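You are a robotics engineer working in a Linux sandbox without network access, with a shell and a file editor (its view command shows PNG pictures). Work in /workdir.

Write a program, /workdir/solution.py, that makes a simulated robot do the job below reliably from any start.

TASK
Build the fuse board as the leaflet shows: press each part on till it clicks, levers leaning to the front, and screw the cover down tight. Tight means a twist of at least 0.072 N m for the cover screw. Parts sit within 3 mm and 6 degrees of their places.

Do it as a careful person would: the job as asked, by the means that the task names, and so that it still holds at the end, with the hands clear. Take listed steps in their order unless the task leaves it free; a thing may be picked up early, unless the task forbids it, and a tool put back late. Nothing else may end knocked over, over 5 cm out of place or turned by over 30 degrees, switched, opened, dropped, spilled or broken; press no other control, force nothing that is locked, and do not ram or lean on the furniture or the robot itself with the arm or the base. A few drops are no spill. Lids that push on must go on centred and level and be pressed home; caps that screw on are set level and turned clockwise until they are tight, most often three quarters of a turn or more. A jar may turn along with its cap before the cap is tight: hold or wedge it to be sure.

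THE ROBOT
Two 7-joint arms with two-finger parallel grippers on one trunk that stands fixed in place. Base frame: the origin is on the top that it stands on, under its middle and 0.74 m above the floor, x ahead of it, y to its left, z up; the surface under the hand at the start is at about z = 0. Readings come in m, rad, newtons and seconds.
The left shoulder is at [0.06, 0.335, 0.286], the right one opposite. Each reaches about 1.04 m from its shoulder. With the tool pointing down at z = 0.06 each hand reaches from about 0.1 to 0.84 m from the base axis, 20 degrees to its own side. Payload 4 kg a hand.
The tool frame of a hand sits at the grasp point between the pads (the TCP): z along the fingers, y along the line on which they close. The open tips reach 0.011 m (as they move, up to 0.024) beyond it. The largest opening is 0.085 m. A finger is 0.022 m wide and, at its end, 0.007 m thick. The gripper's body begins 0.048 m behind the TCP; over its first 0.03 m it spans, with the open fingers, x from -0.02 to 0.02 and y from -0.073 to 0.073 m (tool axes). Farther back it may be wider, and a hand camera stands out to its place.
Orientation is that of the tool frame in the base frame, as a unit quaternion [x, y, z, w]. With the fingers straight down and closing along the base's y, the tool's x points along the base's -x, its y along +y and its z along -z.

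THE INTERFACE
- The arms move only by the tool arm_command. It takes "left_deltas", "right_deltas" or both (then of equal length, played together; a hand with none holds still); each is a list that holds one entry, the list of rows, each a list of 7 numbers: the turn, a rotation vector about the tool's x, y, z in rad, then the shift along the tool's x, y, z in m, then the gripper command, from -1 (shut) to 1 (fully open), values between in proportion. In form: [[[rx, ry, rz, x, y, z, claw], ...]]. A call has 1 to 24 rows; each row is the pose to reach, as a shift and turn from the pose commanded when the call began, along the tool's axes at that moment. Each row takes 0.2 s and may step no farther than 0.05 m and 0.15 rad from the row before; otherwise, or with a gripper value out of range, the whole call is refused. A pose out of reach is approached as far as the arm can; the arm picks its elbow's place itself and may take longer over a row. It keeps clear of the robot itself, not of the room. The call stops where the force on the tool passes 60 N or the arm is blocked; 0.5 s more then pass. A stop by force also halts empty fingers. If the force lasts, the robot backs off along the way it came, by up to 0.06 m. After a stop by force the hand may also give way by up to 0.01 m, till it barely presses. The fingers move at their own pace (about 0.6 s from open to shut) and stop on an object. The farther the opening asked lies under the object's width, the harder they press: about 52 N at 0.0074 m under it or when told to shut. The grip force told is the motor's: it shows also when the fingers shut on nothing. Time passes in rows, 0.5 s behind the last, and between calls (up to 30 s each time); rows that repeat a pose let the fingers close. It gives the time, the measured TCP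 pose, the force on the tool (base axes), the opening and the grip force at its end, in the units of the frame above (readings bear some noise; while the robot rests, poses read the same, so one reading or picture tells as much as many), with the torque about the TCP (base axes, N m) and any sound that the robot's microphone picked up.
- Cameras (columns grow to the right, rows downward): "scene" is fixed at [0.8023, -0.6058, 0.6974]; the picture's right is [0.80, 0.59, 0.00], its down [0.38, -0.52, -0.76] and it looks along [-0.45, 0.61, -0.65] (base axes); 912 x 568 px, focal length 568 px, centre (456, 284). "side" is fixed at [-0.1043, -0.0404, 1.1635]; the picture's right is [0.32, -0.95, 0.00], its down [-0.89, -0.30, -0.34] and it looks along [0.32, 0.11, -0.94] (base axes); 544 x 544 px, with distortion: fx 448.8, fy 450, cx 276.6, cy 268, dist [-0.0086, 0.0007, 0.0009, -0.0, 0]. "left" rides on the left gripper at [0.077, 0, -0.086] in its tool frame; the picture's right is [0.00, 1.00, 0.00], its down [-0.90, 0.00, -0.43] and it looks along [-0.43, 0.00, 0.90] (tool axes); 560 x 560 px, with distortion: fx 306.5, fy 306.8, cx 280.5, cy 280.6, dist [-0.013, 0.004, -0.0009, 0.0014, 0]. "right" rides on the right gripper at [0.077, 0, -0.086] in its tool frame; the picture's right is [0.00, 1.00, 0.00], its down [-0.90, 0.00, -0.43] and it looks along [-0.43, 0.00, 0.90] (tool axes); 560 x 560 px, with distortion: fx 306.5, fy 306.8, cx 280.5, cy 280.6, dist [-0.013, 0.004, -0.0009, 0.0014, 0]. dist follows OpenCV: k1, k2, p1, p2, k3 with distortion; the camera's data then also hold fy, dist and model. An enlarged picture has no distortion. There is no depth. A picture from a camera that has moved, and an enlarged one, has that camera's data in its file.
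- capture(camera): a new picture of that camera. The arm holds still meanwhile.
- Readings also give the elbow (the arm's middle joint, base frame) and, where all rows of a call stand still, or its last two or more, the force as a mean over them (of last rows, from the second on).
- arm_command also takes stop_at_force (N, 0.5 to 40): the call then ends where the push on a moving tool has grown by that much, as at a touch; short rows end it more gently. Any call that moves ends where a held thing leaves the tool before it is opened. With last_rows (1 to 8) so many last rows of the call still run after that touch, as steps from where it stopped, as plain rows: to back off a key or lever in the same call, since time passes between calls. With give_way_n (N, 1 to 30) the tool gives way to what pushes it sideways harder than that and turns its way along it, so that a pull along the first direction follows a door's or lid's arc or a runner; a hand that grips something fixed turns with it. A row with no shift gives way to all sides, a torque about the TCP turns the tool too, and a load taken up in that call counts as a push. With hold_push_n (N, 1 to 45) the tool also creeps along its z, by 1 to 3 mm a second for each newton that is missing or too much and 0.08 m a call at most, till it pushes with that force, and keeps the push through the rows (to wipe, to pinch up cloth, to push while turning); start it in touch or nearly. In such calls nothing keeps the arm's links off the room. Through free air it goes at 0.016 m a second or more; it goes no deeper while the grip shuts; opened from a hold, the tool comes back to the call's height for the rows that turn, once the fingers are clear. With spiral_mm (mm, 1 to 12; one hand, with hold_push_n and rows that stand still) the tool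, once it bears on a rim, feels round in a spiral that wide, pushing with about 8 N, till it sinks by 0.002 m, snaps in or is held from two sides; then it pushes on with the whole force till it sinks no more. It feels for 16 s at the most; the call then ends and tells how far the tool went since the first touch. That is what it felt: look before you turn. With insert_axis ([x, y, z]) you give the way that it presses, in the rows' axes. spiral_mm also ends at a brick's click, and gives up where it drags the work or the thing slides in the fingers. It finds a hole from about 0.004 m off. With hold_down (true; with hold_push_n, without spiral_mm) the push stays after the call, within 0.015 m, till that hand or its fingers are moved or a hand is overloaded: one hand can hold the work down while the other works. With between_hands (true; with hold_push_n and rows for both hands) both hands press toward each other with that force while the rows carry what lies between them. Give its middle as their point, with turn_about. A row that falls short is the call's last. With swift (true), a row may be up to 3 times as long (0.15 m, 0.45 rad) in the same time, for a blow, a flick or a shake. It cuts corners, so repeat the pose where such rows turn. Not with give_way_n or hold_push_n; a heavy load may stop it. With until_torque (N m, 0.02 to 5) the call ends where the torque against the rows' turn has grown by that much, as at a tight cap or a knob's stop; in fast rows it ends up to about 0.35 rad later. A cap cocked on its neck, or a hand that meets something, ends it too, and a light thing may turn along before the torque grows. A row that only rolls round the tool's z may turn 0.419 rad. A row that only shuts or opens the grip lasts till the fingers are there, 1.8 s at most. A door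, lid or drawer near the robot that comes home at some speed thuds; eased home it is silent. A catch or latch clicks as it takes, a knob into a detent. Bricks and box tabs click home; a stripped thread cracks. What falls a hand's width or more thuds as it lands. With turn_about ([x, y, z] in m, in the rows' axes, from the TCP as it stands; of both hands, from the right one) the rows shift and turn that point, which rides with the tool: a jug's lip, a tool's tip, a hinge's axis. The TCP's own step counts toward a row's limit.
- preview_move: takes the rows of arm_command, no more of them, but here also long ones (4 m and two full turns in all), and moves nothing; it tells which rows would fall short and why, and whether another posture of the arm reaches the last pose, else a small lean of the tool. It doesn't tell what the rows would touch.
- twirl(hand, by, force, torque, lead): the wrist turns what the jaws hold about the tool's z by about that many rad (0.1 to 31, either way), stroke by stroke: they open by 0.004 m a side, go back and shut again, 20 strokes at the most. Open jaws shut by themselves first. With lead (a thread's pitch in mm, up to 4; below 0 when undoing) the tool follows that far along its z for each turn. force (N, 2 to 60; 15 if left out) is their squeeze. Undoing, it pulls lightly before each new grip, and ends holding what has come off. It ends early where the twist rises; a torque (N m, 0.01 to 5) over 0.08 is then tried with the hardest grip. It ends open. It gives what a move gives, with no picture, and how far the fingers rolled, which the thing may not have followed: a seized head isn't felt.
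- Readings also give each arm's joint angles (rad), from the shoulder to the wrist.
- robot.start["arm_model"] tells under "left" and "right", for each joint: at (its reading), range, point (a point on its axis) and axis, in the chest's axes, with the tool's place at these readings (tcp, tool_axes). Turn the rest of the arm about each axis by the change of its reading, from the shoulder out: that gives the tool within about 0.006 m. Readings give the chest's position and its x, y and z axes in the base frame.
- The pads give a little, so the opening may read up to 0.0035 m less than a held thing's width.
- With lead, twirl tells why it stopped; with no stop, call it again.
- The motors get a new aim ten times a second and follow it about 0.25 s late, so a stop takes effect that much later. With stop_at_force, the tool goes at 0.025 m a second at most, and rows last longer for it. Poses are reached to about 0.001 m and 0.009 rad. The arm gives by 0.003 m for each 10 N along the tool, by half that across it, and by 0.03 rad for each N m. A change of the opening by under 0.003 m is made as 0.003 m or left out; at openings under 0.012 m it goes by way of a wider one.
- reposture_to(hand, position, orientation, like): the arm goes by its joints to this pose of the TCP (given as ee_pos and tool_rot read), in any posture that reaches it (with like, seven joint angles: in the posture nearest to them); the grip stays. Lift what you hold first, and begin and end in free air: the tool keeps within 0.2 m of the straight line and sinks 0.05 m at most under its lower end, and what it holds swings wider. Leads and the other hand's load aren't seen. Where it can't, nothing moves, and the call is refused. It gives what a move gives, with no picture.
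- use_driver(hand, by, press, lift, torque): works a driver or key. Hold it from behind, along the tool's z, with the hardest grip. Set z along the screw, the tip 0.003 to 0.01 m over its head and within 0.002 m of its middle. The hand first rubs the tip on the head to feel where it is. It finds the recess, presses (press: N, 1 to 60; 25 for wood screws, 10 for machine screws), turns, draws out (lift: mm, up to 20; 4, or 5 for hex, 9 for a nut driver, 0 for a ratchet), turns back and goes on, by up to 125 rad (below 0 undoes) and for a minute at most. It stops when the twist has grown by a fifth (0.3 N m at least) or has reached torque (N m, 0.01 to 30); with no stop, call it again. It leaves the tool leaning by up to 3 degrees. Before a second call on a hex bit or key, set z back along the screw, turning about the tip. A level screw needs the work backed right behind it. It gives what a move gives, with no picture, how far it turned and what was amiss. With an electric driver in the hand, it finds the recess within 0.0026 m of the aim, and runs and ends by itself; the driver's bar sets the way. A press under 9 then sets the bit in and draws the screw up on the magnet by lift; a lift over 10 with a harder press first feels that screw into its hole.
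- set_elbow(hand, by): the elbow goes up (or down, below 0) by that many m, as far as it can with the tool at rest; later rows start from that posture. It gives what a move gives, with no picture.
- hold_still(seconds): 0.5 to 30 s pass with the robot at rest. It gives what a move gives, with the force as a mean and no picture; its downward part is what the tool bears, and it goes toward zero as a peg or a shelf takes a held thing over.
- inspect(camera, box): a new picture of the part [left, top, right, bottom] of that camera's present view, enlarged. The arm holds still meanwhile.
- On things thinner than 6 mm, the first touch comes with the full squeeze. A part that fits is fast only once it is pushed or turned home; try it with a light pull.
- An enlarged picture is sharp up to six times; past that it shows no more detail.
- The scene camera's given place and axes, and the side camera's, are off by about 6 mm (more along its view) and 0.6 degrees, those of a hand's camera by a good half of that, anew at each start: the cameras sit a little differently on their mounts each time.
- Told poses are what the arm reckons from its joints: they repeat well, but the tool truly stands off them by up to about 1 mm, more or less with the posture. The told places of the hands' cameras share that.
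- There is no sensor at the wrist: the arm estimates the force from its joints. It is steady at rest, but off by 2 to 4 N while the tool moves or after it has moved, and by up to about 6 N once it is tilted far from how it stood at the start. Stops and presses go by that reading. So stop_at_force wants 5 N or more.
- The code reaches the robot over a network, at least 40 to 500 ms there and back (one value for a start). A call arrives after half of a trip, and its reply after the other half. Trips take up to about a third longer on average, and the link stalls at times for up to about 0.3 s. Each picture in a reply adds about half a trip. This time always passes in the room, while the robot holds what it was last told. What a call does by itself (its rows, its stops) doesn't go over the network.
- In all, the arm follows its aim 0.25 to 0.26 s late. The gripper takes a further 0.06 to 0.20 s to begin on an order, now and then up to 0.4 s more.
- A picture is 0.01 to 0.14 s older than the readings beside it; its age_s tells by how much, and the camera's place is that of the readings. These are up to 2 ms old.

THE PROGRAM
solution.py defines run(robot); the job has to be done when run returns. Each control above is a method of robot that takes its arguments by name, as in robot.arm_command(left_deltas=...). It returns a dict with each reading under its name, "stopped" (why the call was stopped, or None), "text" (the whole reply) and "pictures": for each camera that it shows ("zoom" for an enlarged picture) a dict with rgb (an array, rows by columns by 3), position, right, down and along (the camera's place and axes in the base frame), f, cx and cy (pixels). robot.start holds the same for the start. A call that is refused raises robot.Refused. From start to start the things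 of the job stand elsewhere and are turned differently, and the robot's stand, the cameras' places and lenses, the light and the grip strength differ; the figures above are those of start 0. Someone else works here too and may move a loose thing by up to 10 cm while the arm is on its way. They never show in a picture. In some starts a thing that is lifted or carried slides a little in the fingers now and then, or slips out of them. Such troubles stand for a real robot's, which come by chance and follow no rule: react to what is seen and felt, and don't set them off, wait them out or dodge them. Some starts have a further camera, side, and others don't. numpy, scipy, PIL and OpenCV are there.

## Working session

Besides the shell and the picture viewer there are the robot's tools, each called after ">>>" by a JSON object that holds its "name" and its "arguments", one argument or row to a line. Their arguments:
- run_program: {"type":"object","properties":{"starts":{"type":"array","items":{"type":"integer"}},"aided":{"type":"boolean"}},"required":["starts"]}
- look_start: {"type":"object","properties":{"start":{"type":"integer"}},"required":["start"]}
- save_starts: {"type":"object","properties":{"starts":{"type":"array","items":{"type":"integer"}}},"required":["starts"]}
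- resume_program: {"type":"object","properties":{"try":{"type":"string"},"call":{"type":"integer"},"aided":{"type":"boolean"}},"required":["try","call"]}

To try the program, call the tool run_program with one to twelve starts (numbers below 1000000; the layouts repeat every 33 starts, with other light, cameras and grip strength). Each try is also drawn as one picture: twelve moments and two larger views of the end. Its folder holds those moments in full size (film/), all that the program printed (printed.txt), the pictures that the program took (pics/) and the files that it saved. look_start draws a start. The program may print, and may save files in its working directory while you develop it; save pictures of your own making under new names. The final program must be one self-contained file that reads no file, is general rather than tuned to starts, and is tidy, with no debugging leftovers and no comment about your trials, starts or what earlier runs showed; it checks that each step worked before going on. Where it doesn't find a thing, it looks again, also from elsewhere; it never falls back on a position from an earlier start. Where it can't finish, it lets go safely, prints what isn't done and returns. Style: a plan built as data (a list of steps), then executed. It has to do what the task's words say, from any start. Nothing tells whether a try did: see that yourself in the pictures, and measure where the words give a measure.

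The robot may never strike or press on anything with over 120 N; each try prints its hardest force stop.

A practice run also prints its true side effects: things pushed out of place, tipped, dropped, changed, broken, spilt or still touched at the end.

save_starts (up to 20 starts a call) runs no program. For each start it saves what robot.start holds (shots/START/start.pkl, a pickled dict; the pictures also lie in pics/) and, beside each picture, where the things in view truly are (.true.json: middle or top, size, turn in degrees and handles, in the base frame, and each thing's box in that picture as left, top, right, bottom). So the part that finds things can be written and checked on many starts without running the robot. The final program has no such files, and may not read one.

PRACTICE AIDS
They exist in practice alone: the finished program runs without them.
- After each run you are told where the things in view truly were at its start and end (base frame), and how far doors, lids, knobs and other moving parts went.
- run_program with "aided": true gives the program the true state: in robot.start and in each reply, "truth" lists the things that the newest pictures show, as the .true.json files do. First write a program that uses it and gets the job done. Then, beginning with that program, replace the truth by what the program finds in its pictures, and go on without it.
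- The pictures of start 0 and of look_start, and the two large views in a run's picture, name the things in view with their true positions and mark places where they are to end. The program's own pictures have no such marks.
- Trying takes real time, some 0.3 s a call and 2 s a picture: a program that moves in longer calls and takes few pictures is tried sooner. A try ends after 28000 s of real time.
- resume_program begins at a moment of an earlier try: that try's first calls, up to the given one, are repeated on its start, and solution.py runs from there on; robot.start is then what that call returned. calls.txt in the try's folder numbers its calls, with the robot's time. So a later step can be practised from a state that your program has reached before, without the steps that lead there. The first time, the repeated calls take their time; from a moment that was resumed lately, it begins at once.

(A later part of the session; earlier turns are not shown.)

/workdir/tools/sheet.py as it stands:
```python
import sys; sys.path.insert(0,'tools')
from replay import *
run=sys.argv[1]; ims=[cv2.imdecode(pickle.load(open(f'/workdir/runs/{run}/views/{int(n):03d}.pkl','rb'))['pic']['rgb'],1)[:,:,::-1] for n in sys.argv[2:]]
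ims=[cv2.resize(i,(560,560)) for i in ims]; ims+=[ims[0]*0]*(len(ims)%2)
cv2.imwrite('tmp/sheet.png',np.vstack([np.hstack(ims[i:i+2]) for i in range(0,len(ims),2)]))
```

```bash
cd /workdir && cat src/c_shapes.py src/e_things.py; awk '/^\[(18[89]|19[0-9]|2[0-9][0-9]) /' runs/074_start470/trace.txt | cut -c1-210 | sed -n 55,150p
```

```text
# ---------------------------------------------------------------- the shapes of the things, in mm

PITCH = 18
RAIL_Y = -10
SCREW_X = 123
HOLDER_X, HOLDER_TOP = 22, 15
COVER_TOP = 77                      # when it is on the box
TRAY_X, TRAY_Y = 58, 66
SLOTS = {"dark": (-90, 1), "green": (-72, 1), "yellow": (-54, 1), "grey": (-36, 1), "blue": (-18, 1),
         "purple": (0, 1), "black": (27, 2), "orange": (54, 1), "red": (81, 2)}


def box_shape():
    """The open box: x to the right, y to the back, the origin on the bench between the two screw posts."""
    solids = [block("grey", both(140), both(95), (0, 5)), block("", both(105), both(17.4, RAIL_Y), (14, 15))]
    for k, tray in ((-1, "green"), (1, "blue")):
        x = k * TRAY_X
        solids += [block("", both(140), (k * 95, k * 92), (0, 46.3)), block("", (k * 140, k * 137), both(95), (0, 46.3)),
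                   hull("dark", block("", (k * 100, k * 107), both(17.4, RAIL_Y), (5, 29)),
                        block("", (k * 101.3, k * 107), both(17.4, RAIL_Y), (5, 31))),
                   block("dark", both(47.7, x), both(11.7, TRAY_Y), (0, 30.5)),
                   block("", both(7, k * SCREW_X), both(7), (0, 56)),
                   rod("brass", k * SCREW_X, 0, 7, (56, 74), 12), rod("", k * SCREW_X, 0, 3.3, (60, 74.05), 8)]
        for j in (-1, 1):
            solids += [block(tray, both(47.7, x), (TRAY_Y + j * 11.7, TRAY_Y + j * 9), (30.5, 36.3)),
                       block(tray, (x + j * 47.7, x + j * 45), both(11.7, TRAY_Y), (30.5, 36.3)),
                       hull("", block("", (k * 140, k * 128), (j * 95, j * 83), (0, 70.5)),
                            block("", (k * 137, k * 131), (j * 92, j * 86), (0, 74)))]
    solids += [block("dark", both(4.8, x), both(5.8, -62), (0, 51.5)) for x in (-67, 13)]
    solids += [block(colour, both(width * PITCH / 2 - 0.7, x), (33, 51), (0, 5.1)) for colour, (x, width) in SLOTS.items()]
    solids += [block("line", both(0.5, (i - 5.5) * PITCH), (-85, 33), (0, 5.05)) for i in range(12)]
    return Shape(solids)


def module_shape(colour):
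    """A module that stands on its feet, its lever leaning to -y."""
    width = SLOTS[colour][1]
    half, body = width * PITCH / 2 - 0.2, "dark" if colour == "dark" else "white"
    solids = [block(body, both(half), both(41), (6, 50)), block(body, both(half), both(22.5), (6, 72))]
    for k in (-1, 1):
        solids.append(hull(body, block("", both(half), (k * 17.8, k * 41), (3, 7)),
                           block("", both(half - 1.2), (k * 20.4, k * 39.9), (0, 3))))
    for x in (np.arange(width) - (width - 1) / 2) * PITCH:
        solids += [rod("hole", x, -31, 3.9, (40, 50.05), 8), rod("steel", x, 32, 3.1, (40, 50.3), 8)]
    if colour == "orange":
        solids.append(block(colour, both(half - 1.1), (-20.7, 10.9), (70, 74.3)))
    elif colour != "dark":
        solids += [block(colour, both(half - 0.9), (-21.6, 11 if colour != "black" else 1), (70, 72.2)),
                   prism(colour, both(half - 2), [(-12, 72), (1, 72), (-17, 82), (-12, 82)])]
    return Shape(solids)


def bar_shape(colour):
    return Shape([hull(colour, block("", both(44), both(8), (1.2, 16)), block("", both(42.8), both(6.8), (0, 1))),
                  block("brass", both(41), both(4.6), (5, 24)), *(rod("steel", x, 0, 3.1, (20, 24.7), 8) for x in range(-35, 36, 10))])


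def busbar_shape():
    solids = [block("cream", both(54), (-14.7, -5), (0, 19))]
    for x in (np.arange(6) - 2.5) * PITCH:
        solids += [block("copper", both(3.5, x), (-6, 14.5), (7.5, 9)), rod("copper", x, 11, 2.3, (0, 8), 6)]
    return Shape(solids)


def cover_shape():
    solids = [block("", both(99.4), (-74, -40), (35, 37.1)),
              ("yellow", np.array([(x, y, z) for x, y in ((-17.7, 42), (17.7, 42), (0, 73)) for z in (35, 37.1)]) * MM)]
    for k in (-1, 1):
        solids += [block("white", both(144.5), (k * 99.5, RAIL_Y + k * 26), (34, 37)),
                   block("white", (k * 144.5, k * 102.5), both(99.5), (34, 37)),
                   block("white", (k * 144.5, k * 141.5), both(99.5), (0, 37)),
                   block("white", both(144.5), (k * 99.5, k * 96.5), (0, 37)),
                   block("", both(103.6), (RAIL_Y + k * 24.9, RAIL_Y + k * 27.8), (37, 50)),
                   block("", (k * 103.6, k * 101.3), both(27.8, RAIL_Y), (37, 50)),
                   rod("hole", k * SCREW_X, 0, 3.4, (35, 37.05), 12)]
    return Shape(solids)


def screw_shape():
    return Shape([rod("metal", 0, 0, 2.45, (0, 16), 12), rod("metal", 0, 0, (4.4, 4.4, 3.5), (15.5, 18.2, 20), 16)])


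def disc_shape(radius):
    return Shape([rod("", 0, 0, radius, (-0.1, 0), 16)])


def holder_shape(screws=()):
    """The wooden block in which the screws wait, with their heads as marks."""
    return Shape([block("timber", both(40), both(18), (0, HOLDER_TOP)), *(rod("steel", x, 0, 4.5, (23, 26), 8) for x in screws)])


def driver_shape():
    """The screwdriver, from its tip up along z."""
    handle = [rod("green", 0, 0, (8.5, 12.9, 12.9), (102, 105.5, 127), 20), rod("dark", 0, 0, (12.9, 16.2, 16.7), (127, 146, 188), 20),
              rod("green", 0, 0, (16.7, 16.1, 13, 7), (188, 197.5, 202.5, 204.5), 20)]
    return Shape([rod("hole", 0, 0, (0.6, 2.9, 2.9), (0, 3, 13.5), 8), rod("metal", 0, 0, 3, (13.5, 103), 12),
                  *((colour, points * (0.95, 1, 1)) for colour, points in handle)])


def leaflet_shape():
    """The leaning card with its lower edge on the x axis."""
    return Shape([prism("paper", both(210), [(0, 0), (1, 0), (153, 265), (154, 265)])])


def leaflet_bulk():
    """The card together with the stand behind it."""
    return Shape([prism("", both(212), [(-2, 0), (195, 0), (151, 267), (195, 267)])])


# ---------------------------------------------------------------- the things, how they lie and how they can be held

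UPRIGHT = np.eye(4)
HALF_TURN = turn(Z * math.pi)
ROUND = np.array([turn(Z * angle * DEG) for angle in range(0, 360, 15)])


@dataclass
class Grip:
    pose: np.ndarray                # the tool in the frame of the thing
    width: int                      # mm between the pads when they hold
    ready: int                      # mm between them before and after
    cost: float


@dataclass(eq=False)
class Thing:
    name: str
    shape: Shape
    rests: list                     # the ways in which it usually lies on the bench
    grips: list = field(default_factory=list)
    tumbles: list = ()              # the ways in which it may lie after a fall
    badge: str = None               # the colour that tells it from its likes
    bulk: Shape = None              # what to keep clear of, where that is more than its shape
    mass: float = 0.0               # kg, where it matters
    pose: np.ndarray = None
    loose: bool = True
    part: bool = True               # of the fuse board, so that it needn't stay where it is
    seen: Sighting = None           # how it was last found on the bench
    home: np.ndarray = None         # where it lay when it was first picked up
    nest: tuple = None              # the thing in which it stands, and its pose in that
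    sockets: tuple = ()             # poses in which it stands if it falls into a hole, or into its place

    @cached_property
    def templates(self):
        return [Template(self.shape, rest, self.badge) for rest in (*self.rests, *self.tumbles)]

    def slanted(self):
        """Templates for all the ways up, in steps, in which one of the thing's axes is level."""
        tips = (tip for angle in np.arange(0, 360, 22.5) for tip in ((X, angle), (Y, angle), (spin(Z, angle * DEG) @ X, 90)))
        rests = {tuple(rest[2, :3].round(2)): rest for rest in (lying(self.shape, *tip) for tip in tips)}
        return [Template(self.shape, rest, self.badge) for rest in rests.values()]

    def template_at(self, at):
        """The template for the way up and the height that the thing has at a pose, or None."""
        alike = (template for template in self.templates if at[2, :3] @ template.rest[2, :3] > 0.9)
        return min(alike, key=lambda template: abs(at[2, 3] - template.rest[2, 3]), default=None)

    def reversed(self, at):
        """A pose with front and back swapped."""
        return at @ pose(self.shape.middle) @ HALF_TURN @ pose(-self.shape.middle)

    @property
    def small(self):
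        return self.shape.radius < SMALL

    @property
    def middle(self):
        return apply(self.pose, self.shape.middle)


def grips(tip, closing, approach, leans, width, spare, cost=0.0):
    """Grips whose fingertips reach down to tip (mm), leaning both ways about the closing axis, the camera on either side."""
    found = []
    for lean, k in itertools.product(sorted({*leans, *(-lean for lean in leans)}), (1, -1)):
        z = spin(closing, lean * DEG) @ approach
        aside = z - (z @ approach) * approach
        place = tip + 12 * aside - 9.5 * np.linalg.norm(aside) * approach - fingertip(width) * z
        found.append(Grip(pose(place * MM, np.column_stack([np.cross(k * closing, z), k * closing, z])),
                          width, width + spare, cost + (lean / 50) ** 2))
    return found


def lying(shape, axis, degrees):
    """The pose of a shape that is tipped about an axis and lies on the bench, its middle over the origin."""
    tipped = turn(axis * degrees * DEG) @ pose(-shape.middle)
    return raised(tipped, -shape.lowest(tipped))


def module(name, colour):
    shape, width = module_shape(colour), SLOTS[colour][1]
    nose = [grip for x in (0, -6, 6) for grip in grips((x, 0, 52.5), Y, -Z, range(0, 91, 15), 45, 15, abs(x) / 20)]
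    sides = [grip for approach in spin(X, np.arange(8) * 45 * DEG) @ Z
             for grip in grips((0, 0, 36) + 5 * approach, X, approach, (0,), width * PITCH, 15, 1.5)]
    ends = [grip for y in (-35, 35) for k in (-1, 1) for grip in grips((k * (shape.high[0] / MM - 4), y, 25), Z, k * X, (0,), 50, 15, 2.5)]
    flat, endwise = ([lying(shape, axis, k * 90) for k in (-1, 1)] for axis in (Y, X))
    rests, tumbles = ([UPRIGHT, *flat], endwise) if width > 1 else ([UPRIGHT], flat + endwise)
    return Thing(name, shape, rests, nose + sides + ends, tumbles, colour)


def bar(name, colour):
    shape = bar_shape(colour)
    brass = [grip for x in (0, -8, 8, -16, 16) for grip in grips((x, 0, 18.3), Y, -Z, (0, 15), 9, 20, abs(x) / 30)]
    side = [grip for x in (-28, 28) for k in (-1, 1) for grip in grips((x, -5.5 * k, 12.2), Z, -k * Y, (0, 20, 40), 25, 20)]
    base = [grip for x in (-26, 26) for grip in grips((x, 0, 11), Y, Z, (0, 20), 16, 18, 1)]
    return Thing(name, shape, [lying(shape, X, 90)], brass + side + base, [UPRIGHT, lying(shape, X, 180)], colour)


def busbar():
    shape = busbar_shape()
    top = [grip for x in (0, -18, 18) for grip in grips((x, -9.85, 11), Y, -Z, (0, 15, 30, 42, 53, 62), 10, 10, abs(x) / 20)]
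    edge = [grip for x in (-36, 36) for grip in grips((x, -12.5, 9.5), Z, -Y, (0, 20), 19, 16, 1)]
    under = [grip for x in (-36, 36) for grip in grips((x, -9.85, 6.5), Y, Z, (0, 20), 10, 10, 1)]
    return Thing("busbar", shape, [UPRIGHT], top + edge + under, [lying(shape, X, 90), lying(shape, X, 180)])


def cover():
    rim = [grip for x in (0, -20, 20) for grip in grips((x, RAIL_Y, 39), Y, -Z, range(0, 61, 15), 56, 18, abs(x) / 20)]
    return Thing("cover", cover_shape(), [UPRIGHT], rim, mass=0.42)


def screw(name, holder, x):
    """It goes in held by its head. After a fall it is first stood on its tip; one that stands on its head is laid down for that."""
    shape = screw_shape()
    head = [replace(grip, pose=spun @ grip.pose) for spun in ROUND[:12] for grip in grips((0, 0, 14), Y, -Z, (0, 15, 30, 45), 9, 13)]
    raising = [grip for spare in (13, 5) for grip in grips((-2.5, 0, 18), Y, -X, (55, 65), 9, spare, -spare / 13) if grip.pose[2, 2] < 0]
    laying = [grip for grip in grips((-1.5, 0, 4), Y, -X, (35, 45, 55), 5, 13, 4) if grip.pose[2, 2] > 0]
    shifting = grips((-1.8, 0, 14), Y, -X, (0, 25), 9, 6, 2) + grips((-0.5, 0, 11), Z, -X, (0, 25), 20, 8, 3)
    ways_up = UPRIGHT, lying(shape, -Y, 83), lying(shape, X, 180)
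    poses = [raised(way_up, height * MM) for height in (0, HOLDER_TOP, COVER_TOP) for way_up in ways_up]
    return Thing(name, shape, poses[:2], head + raising + laying + shifting, poses[2:], nest=(holder, shift(x * MM, 0, 6 * MM)))


def driver():
    across = [replace(grip, pose=turn(Z * roll * DEG) @ grip.pose) for roll in (0, -10, 10, -20, 20)
              for grip in grips((abs(roll) / 4 - 8, 0, 116), Y, -X, (0, 20, 40), 26, 11, abs(roll) / 25)]
    behind = grips((0, 0, 148), Y, -Z, (0,), 33, 22)
    rest = shift(z=11.5 * MM) @ turn(-Y * 86 * DEG) @ shift(z=-102 * MM)
    return Thing("screwdriver", driver_shape(), [rest], across + behind, part=False)
[231 607s]   l mv 2  [304.8 187.  175.9] F [-1.1 -0.1 -2.5] op 44.7 g 49.9
[232 607s]   look left 51
[232 607s]   in hand 0.1s blank support 0.81 [ 0.1  0.1 -0.7] [ 0.3 -0.3 -0.4]
[232 607s]   route 2.1s NONE
[232 607s]   route 2.3s NONE
[232 607s]   route 2.2s NONE
[232 607s]   route 2.1s NONE
[233 620s]   r mv 11  [ 501.6 -126.2  303.4] F [-0.2  1.2 -1.3] op 85.3 g 0.0 q [-0.2  0.4 -0.4  1.5 -0.4  1.2  1.1]
[234 623s]   r mv 8  [423.4  79.1 154.1] F [ 1.1  1.1 -2.1] op 85.3 g 0.0 q [ 0.3  1.  -0.5  1.1 -0.2  1.4  1.4]
[234 623s]   helper ('right', array([-0.3, -0.6, -0.8]))
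[235 623s]   look left 52
[235 623s]   in hand 0.1s blank support 0.80 [ 0.1  0.1 -0.8] [ 0.3 -0.3 -0.3]
[236 623s]   look right 53
[236 623s]   gauge 0.83 [-5.4  0.2 92.2] [ 0.3  0.  -0.1] anch [ 0.2  0.4 -0.2] [-0.2  0.3  0.4] true [-5.8 -0.7 92. ]
[237 625s]   l mv 1  [305.8 186.2 175.7] F [-1.8 -0.3 -2.5] op 44.7 g 49.9
[238 626s]   l mv 1  [305.1 186.9 175.5] F [-1.6 -0.1 -2.7] op 44.7 g 49.9
[239 630s]   l mv 16 {'stop_at_force': 9} [305.1 186.9 113.6] F [-1.   0.5 -1.2] op 44.7 g 49.6
[240 631s]   l mv 2 {'stop_at_force': 9} [305.4 181.8 109. ] F [ 0.3  1.4 -1.1] op 44.7 g 50.0
[241 633s]   l mv 4 {'stop_at_force': 9} [305.  181.5  94.4] F [-0.6  1.7 -1.3] op 44.7 g 49.7
[242 633s]   look left 54
[242 633s]   in hand 0.3s blank support 0.76 [ 0.1  0.  -0.7] [ 0.  -0.5 -0.3]
[243 633s]   look right 55
[243 633s]   gauge 0.82 [ 0.2  0.2 10.8] [ 0.3 -0.1  0.1] anch [0.1 0.6 0. ] [-0.3  0.3  0.3] true [ 0.2 -0.7 10. ]
[244 637s]   l mv 11 {'stop_at_force': 7} [305.5 181.3  89.2] F [-0.6  1.5  0.6] op 44.7 g 49.4 stopped in row 7 (left hand): the force on the tool changed by as much as was asked; the commanded pose now lies o
[244 637s]   touched 5.6
[245 638s]   l mv 1  [305.6 181.6  89. ] F [-1.2  1.3  7.8] op 44.7 g 50.1
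[246 639s]   l mv 1  [305.7 181.4  87.5] F [-1.6  2.4 14.6] op 44.7 g 49.5
[247 640s]   l mv 1  [305.6 181.5  87. ] F [-2.7  1.7 21.6] op 44.7 g 49.7
[248 641s]   l mv 1  [305.6 181.5  87. ] F [-1.2  3.1 32.2] op 44.7 g 49.7
[249 642s]   l mv 1  [305.5 181.5  83.3] F [-1.1  1.1 28.4] op 44.7 g 49.8
[250 643s]   l mv 1  [305.5 181.5  83.2] F [-2.2  1.2 41.8] op 44.7 g 50.1
[251 644s]   l mv 1  [305.5 181.5  80.6] F [-3.6  1.6 48.5] op 44.7 g 49.5
[252 645s]   l mv 1  [305.6 181.6  80.5] F [-3.7  1.3 52.8] op 44.7 g 50.3
[253 646s]   l mv 1  [305.  181.8  80.6] F [ 3.6 -3.3  7.5] op 44.7 g 50.0
[254 647s]   l mv 1  [305.  181.8  80.4] F [ 2.  -3.2 -0.7] op 44.7 g 50.0
[255 647s]   look left 56
[255 647s]   in hand 0.3s blank support 0.81 [-0.3  0.2  3.1] [ 0.6  0.6 -0.5]
[256 647s]   look right 57
[256 647s]   gauge 0.83 [-0.1  0.6  0.4] [ 0.5  0.4 -0.2] anch [ 0.   0.3 -0. ] [-0.3  0.2  0.2] true [ 0.2 -0.7 -0. ]
[257 650s]   l mv 4 {'stop_at_force': 7} [304.6 181.8  80.5] F [-1.9  1.7  3.6] op 44.7 g 50.2 stopped in row 3 (left hand): the force on the tool changed by as much as was asked; the commanded pose now lies on
[257 650s]   touched 0.6
[258 651s]   l mv 1  [304.8 182.5  80.6] F [-2.5  1.8  0.6] op 44.7 g 50.1
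[259 652s]   l mv 1  [305.6 182.3  80.3] F [-3.7  2.  10.1] op 44.7 g 50.3
[260 653s]   l mv 1  [305.6 182.3  80.3] F [-2.8  1.5 16.3] op 44.7 g 50.0
[261 654s]   l mv 1  [305.6 182.2  80.3] F [ 0.9  2.5 23.3] op 44.7 g 50.2
[262 655s]   l mv 1  [305.7 182.3  80.2] F [-2.9  2.1 30.3] op 44.7 g 49.5
[263 656s]   l mv 1  [305.7 182.3  80.1] F [-2.4  3.9 38.4] op 44.7 g 49.7
[264 657s]   l mv 1  [305.6 182.4  80.1] F [-1.3  1.7 52.9] op 44.7 g 49.6
[265 658s]   l mv 1  [304.9 183.2  80.1] F [ 4.  -2.7  0.8] op 44.7 g 49.9
[266 660s]   l mv 7  [301.1 185.4 175.4] F [-2.2  1.7 -2.7] op 44.7 g 50.3 q [ 0.2  0.1 -0.3  2.2  0.   0.8  1. ]
[267 660s]   look left 58
[267 660s]   in hand 0.1s blank support 0.79 [-0.3  0.1  2.4] [ 0.  -2.3 -0.3]
[268 664s]   r mv 11  [ 544.1 -242.1  386.7] F [-0.4 -0.2 -0.7] op 85.3 g 0.3 q [-0.3  0.2 -0.3  1.5 -0.4  1.2  0.8]
[269 667s]   r mv 8  [ 622.1 -448.5  536.1] F [ 0.3 -1.3  0.1] op 85.3 g 0.1 q [-0.2  0.2 -0.   1.   0.   1.3 -0. ]
[270 670s]   l mv 12  [429.7  22.7 160.2] F [-1.   1.4 -0.8] op 44.7 g 49.7 q [ 0.6  0.6 -0.   1.6 -0.1  1.  -0.5]
[271 672s]   l mv 6  [460.4 -53.3 132. ] F [-1.6 -0.5 -0.2] op 44.7 g 49.7
[272 672s]   look left 59
[272 672s]   in hand 0.0s blank support 0.84 [-0.1  0.2  2.3] [ 0.  -2.3 -0.3]
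[273 673s]   l mv 1  [460.6 -51.7 131.6] F [-1.3 -1.   0.1] op 44.7 g 49.7
[274 677s]   l mv 14 {'stop_at_force': 9} [460.5 -53.1  78.5] F [-2.1  1.  -1.7] op 44.7 g 49.6
[275 680s]   l mv 8 {'stop_at_force': 5} [460.6 -53.3  72.1] F [-1.6 -0.1 -1. ] op 44.7 g 49.3 stopped in row 8 (left hand): the force on the tool changed by as much as was asked; the commanded pose now lies on
[276 681s]   l mv 2  [460.6 -53.3  72. ] F [-1.7 -0.1 -1.6] op 60.8 g 0.2
[277 683s]   l mv 4  [460.3 -52.4 132. ] F [ 0.4  0.9 -1.6] op 60.8 g 0.0
[278 683s]   look left 60
[278 683s]   sight blank 0.85
[278 683s] ##   the blank didn't click
[279 684s]   l mv 2  [460.4 -52.5 131.7] F [ 0.2  1.  -1.3] op 60.8 g 0.1
[280 686s]   r mv 2  [ 621.9 -449.3  537. ] F [ 0.5 -1.   0.7] op 85.3 g 0.1
[281 690s]   l mv 10  [564.3 261.  382.2] F [-1.3  1.2 -3.2] op 60.8 g 0.0 q [ 0.4  0.2  0.3  1.4  0.1  1.2 -0.5]
[282 692s]   l mv 7  [621.1 448.  536.4] F [-0.8  1.8 -3.5] op 60.8 g 0.0 q [ 0.   0.2  0.4  1.  -0.1  1.3  0.1]
[283 696s]   r mv 10  [ 506.1 -166.4  249.4] F [-0.7  1.3 -0.4] op 60.3 g 0.0 q [ 0.2  0.3 -0.2  1.7  0.2  1.  -0.2]
[284 698s]   r mv 5  [460.5 -53.3 134.2] F [0.6 1.4 0.3] op 60.3 g 0.0
[284 698s]   approach 0.2s ('right', 45, 0.3, 0)
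[285 698s]   look right 61
[285 698s]   sight blank 0.83
[286 700s]   r mv 1  [459.8 -53.  134.5] F [ 0.   0.7 -0.4] op 60.3 g 0.0
[287 704s]   r mv 16 {'stop_at_force': 9} [459.4 -53.5  74.2] F [1.1 1.8 0.6] op 60.3 g 0.1
[288 706s]   r mv 2  [459.7 -53.5  74.6] F [0.8 1.5 0.1] op 45.2 g 49.6
[289 707s]   r mv 5  [459.5 -53.8 135.1] F [ 2.   0.3 -0.8] op 45.2 g 49.7
[290 707s]   look right 62
[290 707s]   in hand 0.0s blank support 0.87 [-0.1  0.1 -0. ] [-0.1 -0.4  0.6]
[291 712s]   r mv 15  [350.1 116.  203.9] F [ 1.2  0.  -1.5] op 45.2 g 49.8 q [ 1.   0.6  0.   1.3 -0.   1.2 -1.9]
[292 714s]   r mv 8  [306.  185.4 175.9] F [ 1.8  0.1 -1.1] op 45.2 g 50.0 q [ 1.2  0.7  0.2  1.2 -0.1  1.2 -2.6]
[293 714s]   look right 63
[293 714s]   in hand 0.1s blank support 0.85 [-0.2  0.2  0. ] [ 0.  -0.3  0.7]
[294 719s]   l mv 11  [358.4 340.1 218.7] F [-2.8  0.4  0.7] op 85.3 g 0.1 q [-0.3  0.3  0.3  2.1 -0.6  1.3  1.7]
[295 720s]   l mv 3  [308.  318.7 160.7] F [-2.4 -0.1 -1.4] op 85.3 g 0.1
[295 720s]   helper ('left', array([ 0.6, -0.1, -0.8]))
[296 720s]   look right 64
[296 720s]   in hand 0.1s blank support 0.85 [-0.2  0.2  0. ] [-0.  -0.3  0.7]
[297 720s]   look left 65
[297 720s]   gauge 0.87 [-4.2  0.2 92.7] [-0.5  0.3  0. ] anch [-0.   0.5 -0.1] [-0.2  0.9 -0. ] true [-3.8  0.3 92. ]
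[298 723s]   r mv 1  [305.  187.3 175. ] F [ 1.6  0.9 -3.1] op 45.2 g 49.7
[299 724s]   r mv 1  [305.1 186.9 175.3] F [ 1.1  1.  -2.2] op 45.2 g 49.8
```

```bash
cd /workdir && cat src/d_vision_search.py; cat tools/replay.py; python tools/sheet.py 074_start471 31 32 33 34
```

```text
# ---------------------------------------------------------------- finding things on the bench

WOOD = np.array([0.17, -0.28])
HUES = {"blue": (-0.3, 0.52), "green": (-0.5, -0.46), "purple": (0.33, 0.55), "red": (0.75, -0.02), "orange": (0.56, -0.56),
        "yellow": (0.17, -0.95), "brass": (0.18, -0.7), "copper": (0.42, -0.48)}
SHADES = {"white": (0, 0, 0.2, 2), "paper": (0.03, -0.04, -0.3, 2), "grey": (0, 0, -0.15, 0.4), "steel": (0.03, -0.05, -0.1, 2),
          "dark": (0.02, -0.02, -2, -0.15), "black": (0.02, -0.02, -3, -0.05), "cream": (0.12, -0.28, 0.25, 2),
          "timber": (0.19, -0.32, 0, 0.5), "glare": (0.02, -0.08, 0.5, 3), "metal": (0.04, -0.08, -3, 3)}
BENCH = np.array([[-0.2, -0.75], [1.2, 0.9]])
SMALL = 0.02                        # the radius under which a thing shows well only in enlarged pictures


def tints(view):
    """For each pixel its hue and its brightness, both against the wood around it. In shadow, all takes on more of the wood's hue."""
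    def around(values, share):
        total, count = (cv2.GaussianBlur(weight * part, (0, 0), 7) + 0.02 * (weight * part).mean()
                        for weight, part in ((share + 1e-6, values), (share + 1e-6, 1)))
        return cv2.resize(total / count, light.shape[::-1])

    hue, light = view.shade[..., [0, 2]] - view.shade[..., 1:2], view.shade.mean(2)
    hues, lights, wood = hue[::4, ::4], light[::4, ::4], np.array([0.2, -0.33])
    for width in (0.09, 0.06, 0.04):
        lit = np.exp(-0.5 * ((hues - wood) ** 2).sum(2) / width ** 2) * (lights > 4)
        wood = (np.tensordot(lit, hues, 2) + 50 * wood) / (lit.sum() + 50)
    warmth = np.clip((hues - wood) @ WOOD / (WOOD @ WOOD), -0.1, 1.2)
    wooden = np.exp(-0.5 * ((hues - wood - warmth[..., None] * WOOD) ** 2).sum(2) / 0.04 ** 2) * (lights > 3.6)
    return np.dstack([hue - wood + WOOD * (1 - around(warmth, wooden)[..., None]), light - around(lights, lit)]).astype(np.float32)


def likeness(tint, colour):
    """How much tints look like a colour, from 0 to 1."""
    if colour in HUES:
        hue = np.float32(HUES[colour])
        strength = np.clip(tint[..., :2] @ (hue / (hue @ hue)), 0.75, 2.5)
        miss = (tint[..., :2] - strength[..., None] * hue) / (0.14 * strength[..., None])
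        return np.maximum(np.exp(-0.5 * (miss[..., 0] ** 2 + miss[..., 1] ** 2)), 0.5 * likeness(tint, "glare") if colour == "brass" else 0)
    red, blue, darkest, brightest = SHADES[colour]
    miss = ((tint[..., 0] - red) ** 2 + (tint[..., 1] - blue) ** 2) / 0.11 ** 2
    return np.exp(-0.5 * (miss + ((tint[..., 2] - np.clip(tint[..., 2], darkest, brightest)) / 0.13) ** 2))


def faded(tint, colour):
    """Where glare or shadow may have made a colour into these tints."""
    return tint[..., 2] > 0.1 if colour in HUES else np.linalg.norm(tint[..., :2] - WOOD / 2, axis=-1) < 0.25


class Template:
    """How a shape looks from above in one of its resting poses: spots of colour and bits of edge."""

    def __init__(self, shape, rest, badge):
        self.shape, self.rest, self.badge, self.floor = shape, rest, badge, round(shape.lowest(rest), 3)
        self.cell = (1 if shape.radius < SMALL else 2.5 if shape.radius < 0.08 else 4 if shape.radius < 0.2 else 8) * MM
        corners = apply(rest, shape.vertices)
        self.reach = np.linalg.norm(corners[:, :2], axis=1).max()
        ticks = np.arange(-self.reach, self.reach, self.cell / 2)
        eye, targets = apply(inv(rest), Z), apply(inv(rest), grid(ticks, ticks, [0]))
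        depth, face = shape.cast(eye, targets)
        self.spots = {}
        for colour in sorted(set(shape.colours[face]) & {*HUES, *SHADES}):
            mask = ((shape.colours[face] == colour) & (shape.planes[face, :3] @ rest[2, :3] > 0.4)).reshape(len(ticks), -1)
            inward = cv2.distanceTransform(mask.astype(np.uint8), cv2.DIST_L2, 3).ravel()
            if mask.any():
                core = np.random.default_rng(0).permutation(np.flatnonzero(inward >= min(2, np.quantile(inward[inward > 0], 0.95))))[:16]
                self.spots[colour] = eye + depth[core, None] * (targets[core] - eye)
        points, along, weight = shape.outline(eye, 2 * self.cell)
        along = along @ rest[:3, :3].T
        weight = np.cumsum(weight * np.linalg.norm(along[:, :2], axis=1))
        picks = np.searchsorted(weight, np.linspace(0, weight[-1], 50)[1:-1])
        self.rim, self.slant = points[picks], np.arctan2(along[picks, 1], along[picks, 0])

    def tone(self, T, view, bodies, familiar):
        """For each colour, the likeness of the picture at its spots that show. A familiar thing may be in bad light."""
        found = {}
        for colour, spots in self.spots.items():
            seen = view.shows(spots := apply(T, spots), [(self.shape, T), *bodies])
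            if seen.any():
                tint = view.read(view.tints, view.project(spots[seen])[None])[0]
                found[colour] = np.maximum(likeness(tint, colour), 0.4 * familiar * faded(tint, colour))
        return found

    def alone(self, T, view):
        """How well it stands out from plain ground all round it, from 0 to 1."""
        outline = cv2.convexHull(np.int32(np.round(view.project(apply(T, self.shape.vertices)))))
        away = cv2.distanceTransform(cv2.fillConvexPoly(np.ones(view.size[::-1], np.uint8), outline, 0), cv2.DIST_L2, 3)
        ground = view.tints[np.abs(away * view.grain(T[:3, 3]) - 3 * MM) < 1.5 * MM]
        own = view.read(view.tints, view.project(apply(T, np.vstack([*self.spots.values()])))[None])[0]
        ground, own = (np.linalg.norm((tint - np.median(ground, axis=0)) / (0.08, 0.08, 0.4), axis=1) < 1 for tint in (ground, own))
        return ground.mean() ** 2 * (1 - own.mean())


class Plan:
    """Views redrawn from straight above and laid over each other, for any height over the bench."""

    def __init__(self, views, cell, middle, span, bodies):
        self.cell, self.bodies, self.layers, self.maps, self.floors = cell, bodies, {}, {}, {}
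        self.corner, self.size = middle[:2] - span, np.full(2, 4 * math.ceil(span / cell / 2))
        self.images = {view: [cv2.GaussianBlur(image, (0, 0), 0.3 * cell / view.grain(middle)) for image in (view.tints, view.shade)]
                       for view in views}

    def spread(self, function, height):
        """A smooth function of points, over the whole plan."""
        ticks = (np.arange(self.size[0] // 4) * 4 + 1.5) * self.cell
        values = function(grid(self.corner[0] + ticks, self.corner[1] + ticks, [height]))
        return cv2.resize(values.reshape(len(ticks), len(ticks), -1).astype(np.float32), None, fx=4, fy=4)

    def free(self, measure, height):
        """Where the plan lies outside all bodies at a height."""
        return self.spread(lambda points: np.all([measure(shape, apply(inv(T), points)) > 0 for shape, T in self.bodies]
                                                 + [np.ones(len(points))], axis=0), height) > 0.5

    def vacant(self, floor):
        """Where a thing may lie at a height: on the open bench, or on top of something."""
        if floor not in self.floors:
            self.floors[floor] = self.free(Shape.beyond, 5 * MM) if floor < 2 * MM else \
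                self.free(Shape.distance, floor + 4 * MM) & ~self.free(Shape.distance, floor - 1.5 * MM)
        return self.floors[floor]

    def layer(self, view, level):
        if (view, level) not in self.layers:
            uv, seen = (self.spread(function, level * self.cell) for function in (view.project, view.shows))
            tint, shade = (view.read(image, uv) for image in self.images[view])
            dx, dy = (cv2.Sobel(shade, -1, *order, scale=1 / 8) for order in ((0, 1), (1, 0)))
            xx, yy, xy = (cv2.transform(a * b, np.ones((1, 3))) for a, b in ((dx, dx), (dy, dy), (dx, dy)))
            total = xx + yy + 4 * EDGE_SLOPE ** 2
            self.layers[view, level] = tint, (yy - xx) / total, -2 * xy / total, seen > 0.9
        return self.layers[view, level]

    def evidence(self, level, feature, border):
        """A map, from 0 to 255, for a colour or for edges of one slant, given in eighths of a half turn."""
        if (key := (level, feature, border)) not in self.maps:
            tint, straight, skew, seen = map(np.array, zip(*(self.layer(view, level) for view in self.images)))
            value = likeness(tint, feature) if isinstance(feature, str) else \
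                straight * math.cos(feature * math.pi / 4) + skew * math.sin(feature * math.pi / 4)
            self.maps[key] = np.pad((255 * np.where(seen, value, 0.25).mean(0)).astype(np.int16), border, constant_values=64)
        return self.maps[key]

    def search(self, template, count, height=0.0):
        """The likeliest (score, pose) of a template: where it can rest, or anywhere free if it is raised by a height."""
        rest = raised(template.rest, height)
        if not (vacant := self.free(Shape.distance, height + 8 * MM) if height else self.vacant(template.floor)).any():
            return []
        border = 16 * math.ceil(template.reach / self.cell / 16 + 0.1)
        yaws = np.linspace(0, 2 * math.pi, 4 * math.ceil(template.reach / self.cell * 0.8), endpoint=False)

        def total(points, features, T):
            cells = np.round(apply(T, points) / self.cell).astype(int)
            added = np.zeros(self.size, np.int16)
            for (i, j, level), feature in zip(cells, features):
                added += self.evidence(level, feature, border)[border + i:, border + j:][:self.size[0], :self.size[1]]
            return added * np.float32(1 / 255 / len(cells))

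        scores = []
        for yaw in yaws:
            T = turn(Z * yaw) @ rest
            colour = sum(total(spots, itertools.repeat(colour), T) for colour, spots in template.spots.items())
            slants = np.round((template.slant + yaw) * 8 / math.pi).astype(int) % 8
            scores.append(colour / len(template.spots) + 1.5 * total(template.rim, slants, T))
        scores, poses, clear = np.array(scores) * vacant, [], max(3, int(0.3 * template.reach / self.cell))
        for _ in range(count):
            k, i, j = np.unravel_index(scores.argmax(), scores.shape)
            if scores[k, i, j] < 0.75:
                break
            poses.append((scores[k, i, j], shift(*self.corner + self.cell * np.array([i, j])) @ turn(Z * yaws[k]) @ rest))
            scores[np.abs(wrap(yaws - yaws[k])) < 0.6, max(i - clear, 0):i + clear + 1, max(j - clear, 0):j + clear + 1] = 0
        return poses


@dataclass
class Sighting:
    grade: float
    pose: np.ndarray
    template: Template
    shown: float
    support: float = 0.0


def examine(template, guess, views, bodies, reach=3 * MM, familiar=True):
    """Fits a thing that rests on the bench to the views that show it, and grades how well they bear it out."""
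    middle = apply(guess, template.shape.middle)
    shown = [view.shows(apply(guess, template.rim[::3]), bodies).mean() for view in views]
    ranks = np.argsort([-share ** 2 / view.grain(middle) for share, view in zip(shown, views)])[:3]
    views = [views[i] for i in ranks if shown[i] > max(0.2, 0.6 * max(shown))]
    small = template.shape.radius < SMALL
    spread = np.array([reach, reach, reach * (small and len(views) > 1), 0, 0, reach / template.shape.radius])
    result = fit(template.shape, guess, views, pose(middle), spread, (reach, reach / 2), bodies)
    tones = [template.tone(result.pose, view, bodies, familiar) for view in views]
    means = {colour: np.concatenate(values).mean() + 0.03
             for colour in template.spots if (values := [each[colour] for each in tones if colour in each])}
    tone = math.prod(means.values()) ** (1 / len(means)) if means else 0.0
    if template.badge in template.spots:
        tone *= math.sqrt(means.get(template.badge, 0.6 if familiar else 0.1))
    if small and views:
        tone *= template.alone(result.pose, views[0]) ** (1 / len(views)) * max(shown) ** 4
    resting = raised(result.pose, guess[2, 3] - result.pose[2, 3])
    return Sighting(result.support * math.sqrt(tone), resting, template, max(shown, default=0.0), result.support)
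from dev import *
TN={'green bar':'green terminal bar','blue bar':'blue terminal bar','isolator':'main isolator','blank':'blank module','cover':'fuse board cover','screwdriver':'green screwdriver'}
_F={}
def restore(f,S):
    for t in f.planner.things:
        t.pose,t.loose,s,*m=S['things'].get(t.name) or S['things'].get({'first screw':'left screw','second screw':'right screw'}.get(t.name),(None,t.loose,None))
        if m: t.nest=(f.things['screw holder'],shift(-.022 if 'first' in t.name else .022,0,.006)) if m[0] else None
        t.seen=s and Sighting(s[0],t.pose,t.templates[s[1]],s[2])
    for a,(m,load,grip,claw,P,q,op) in zip(f.arms,S['arms']):
        a.mount[:]=m;a.claw=claw;a.load=load and f.things[{'left screw':'first screw','right screw':'second screw'}.get(load,load)];a.grip=grip and Grip(**grip);a.pose=P;a.q=q;a.opening=op
    f.planner.bench=S['bench'];f.planner.fixtures[2:]=[(Shape([('',v)]),T) for v,T in S['fix']]
def fitter(run):
    if run not in _F:
        st=pickle.load(open(f'/workdir/runs/{run}/start.pkl','rb'))
        _F[run]=Fitter(type('R',(),dict(start=st)),make_things())
    return _F[run]
def state(run,k):
    f=fitter(run);restore(f,pickle.load(open(f'/workdir/runs/{run}/state{k}.pkl','rb')));return f
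def at(run,n):
    f=fitter(run);D=pickle.load(open(f'/workdir/runs/{run}/views/{n:03d}.pkl','rb'));restore(f,D['state'])
    arm=f.arms[D['side']=='right'];pic=dict(D['pic'],rgb=cv2.imdecode(D['pic']['rgb'],1))
    robot=[b for a in f.arms for b in a.bodies()]+[(s,np.eye(4)) for s in mast_shapes()]
    return f,arm,View(pic,arm.pose@arm.camera,arm.mount,robot),D['truth']
def nviews(run): return len(glob.glob(f'/workdir/runs/{run}/views/*.pkl'))
def tru(T,name): 
    t=T.get(TN.get(name,name));return t and np.array(t['centre'])
def runs(p): return sorted((d.split('/')[-1] for d in glob.glob(f'/workdir/runs/{p}*')),key=lambda d:(d.split('_')[0],int(d.split('start')[1])))
import json
def pview(f,run,n,side=None):
    """A view from the pictures of a final run."""
    p=[q for q in glob.glob(f'/workdir/runs/{run}/pics/*.png') if int(q.split('/')[-1].split('_')[0])==n][0]; j=json.load(open(p[:-3]+'json'))
    j['rgb']=np.ascontiguousarray(cv2.imread(p)[:,:,::-1]); arm=f.arms[(side or p.split('_')[-1][:-4])=='right']
    R=Rotation.from_matrix(np.column_stack([j['right'],j['down'],j['along']])).as_matrix(); T=pose(j['position'],R)
    return View(j,T,arm.mount,[(gripper_shape(40),T@inv(arm.camera))])
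```

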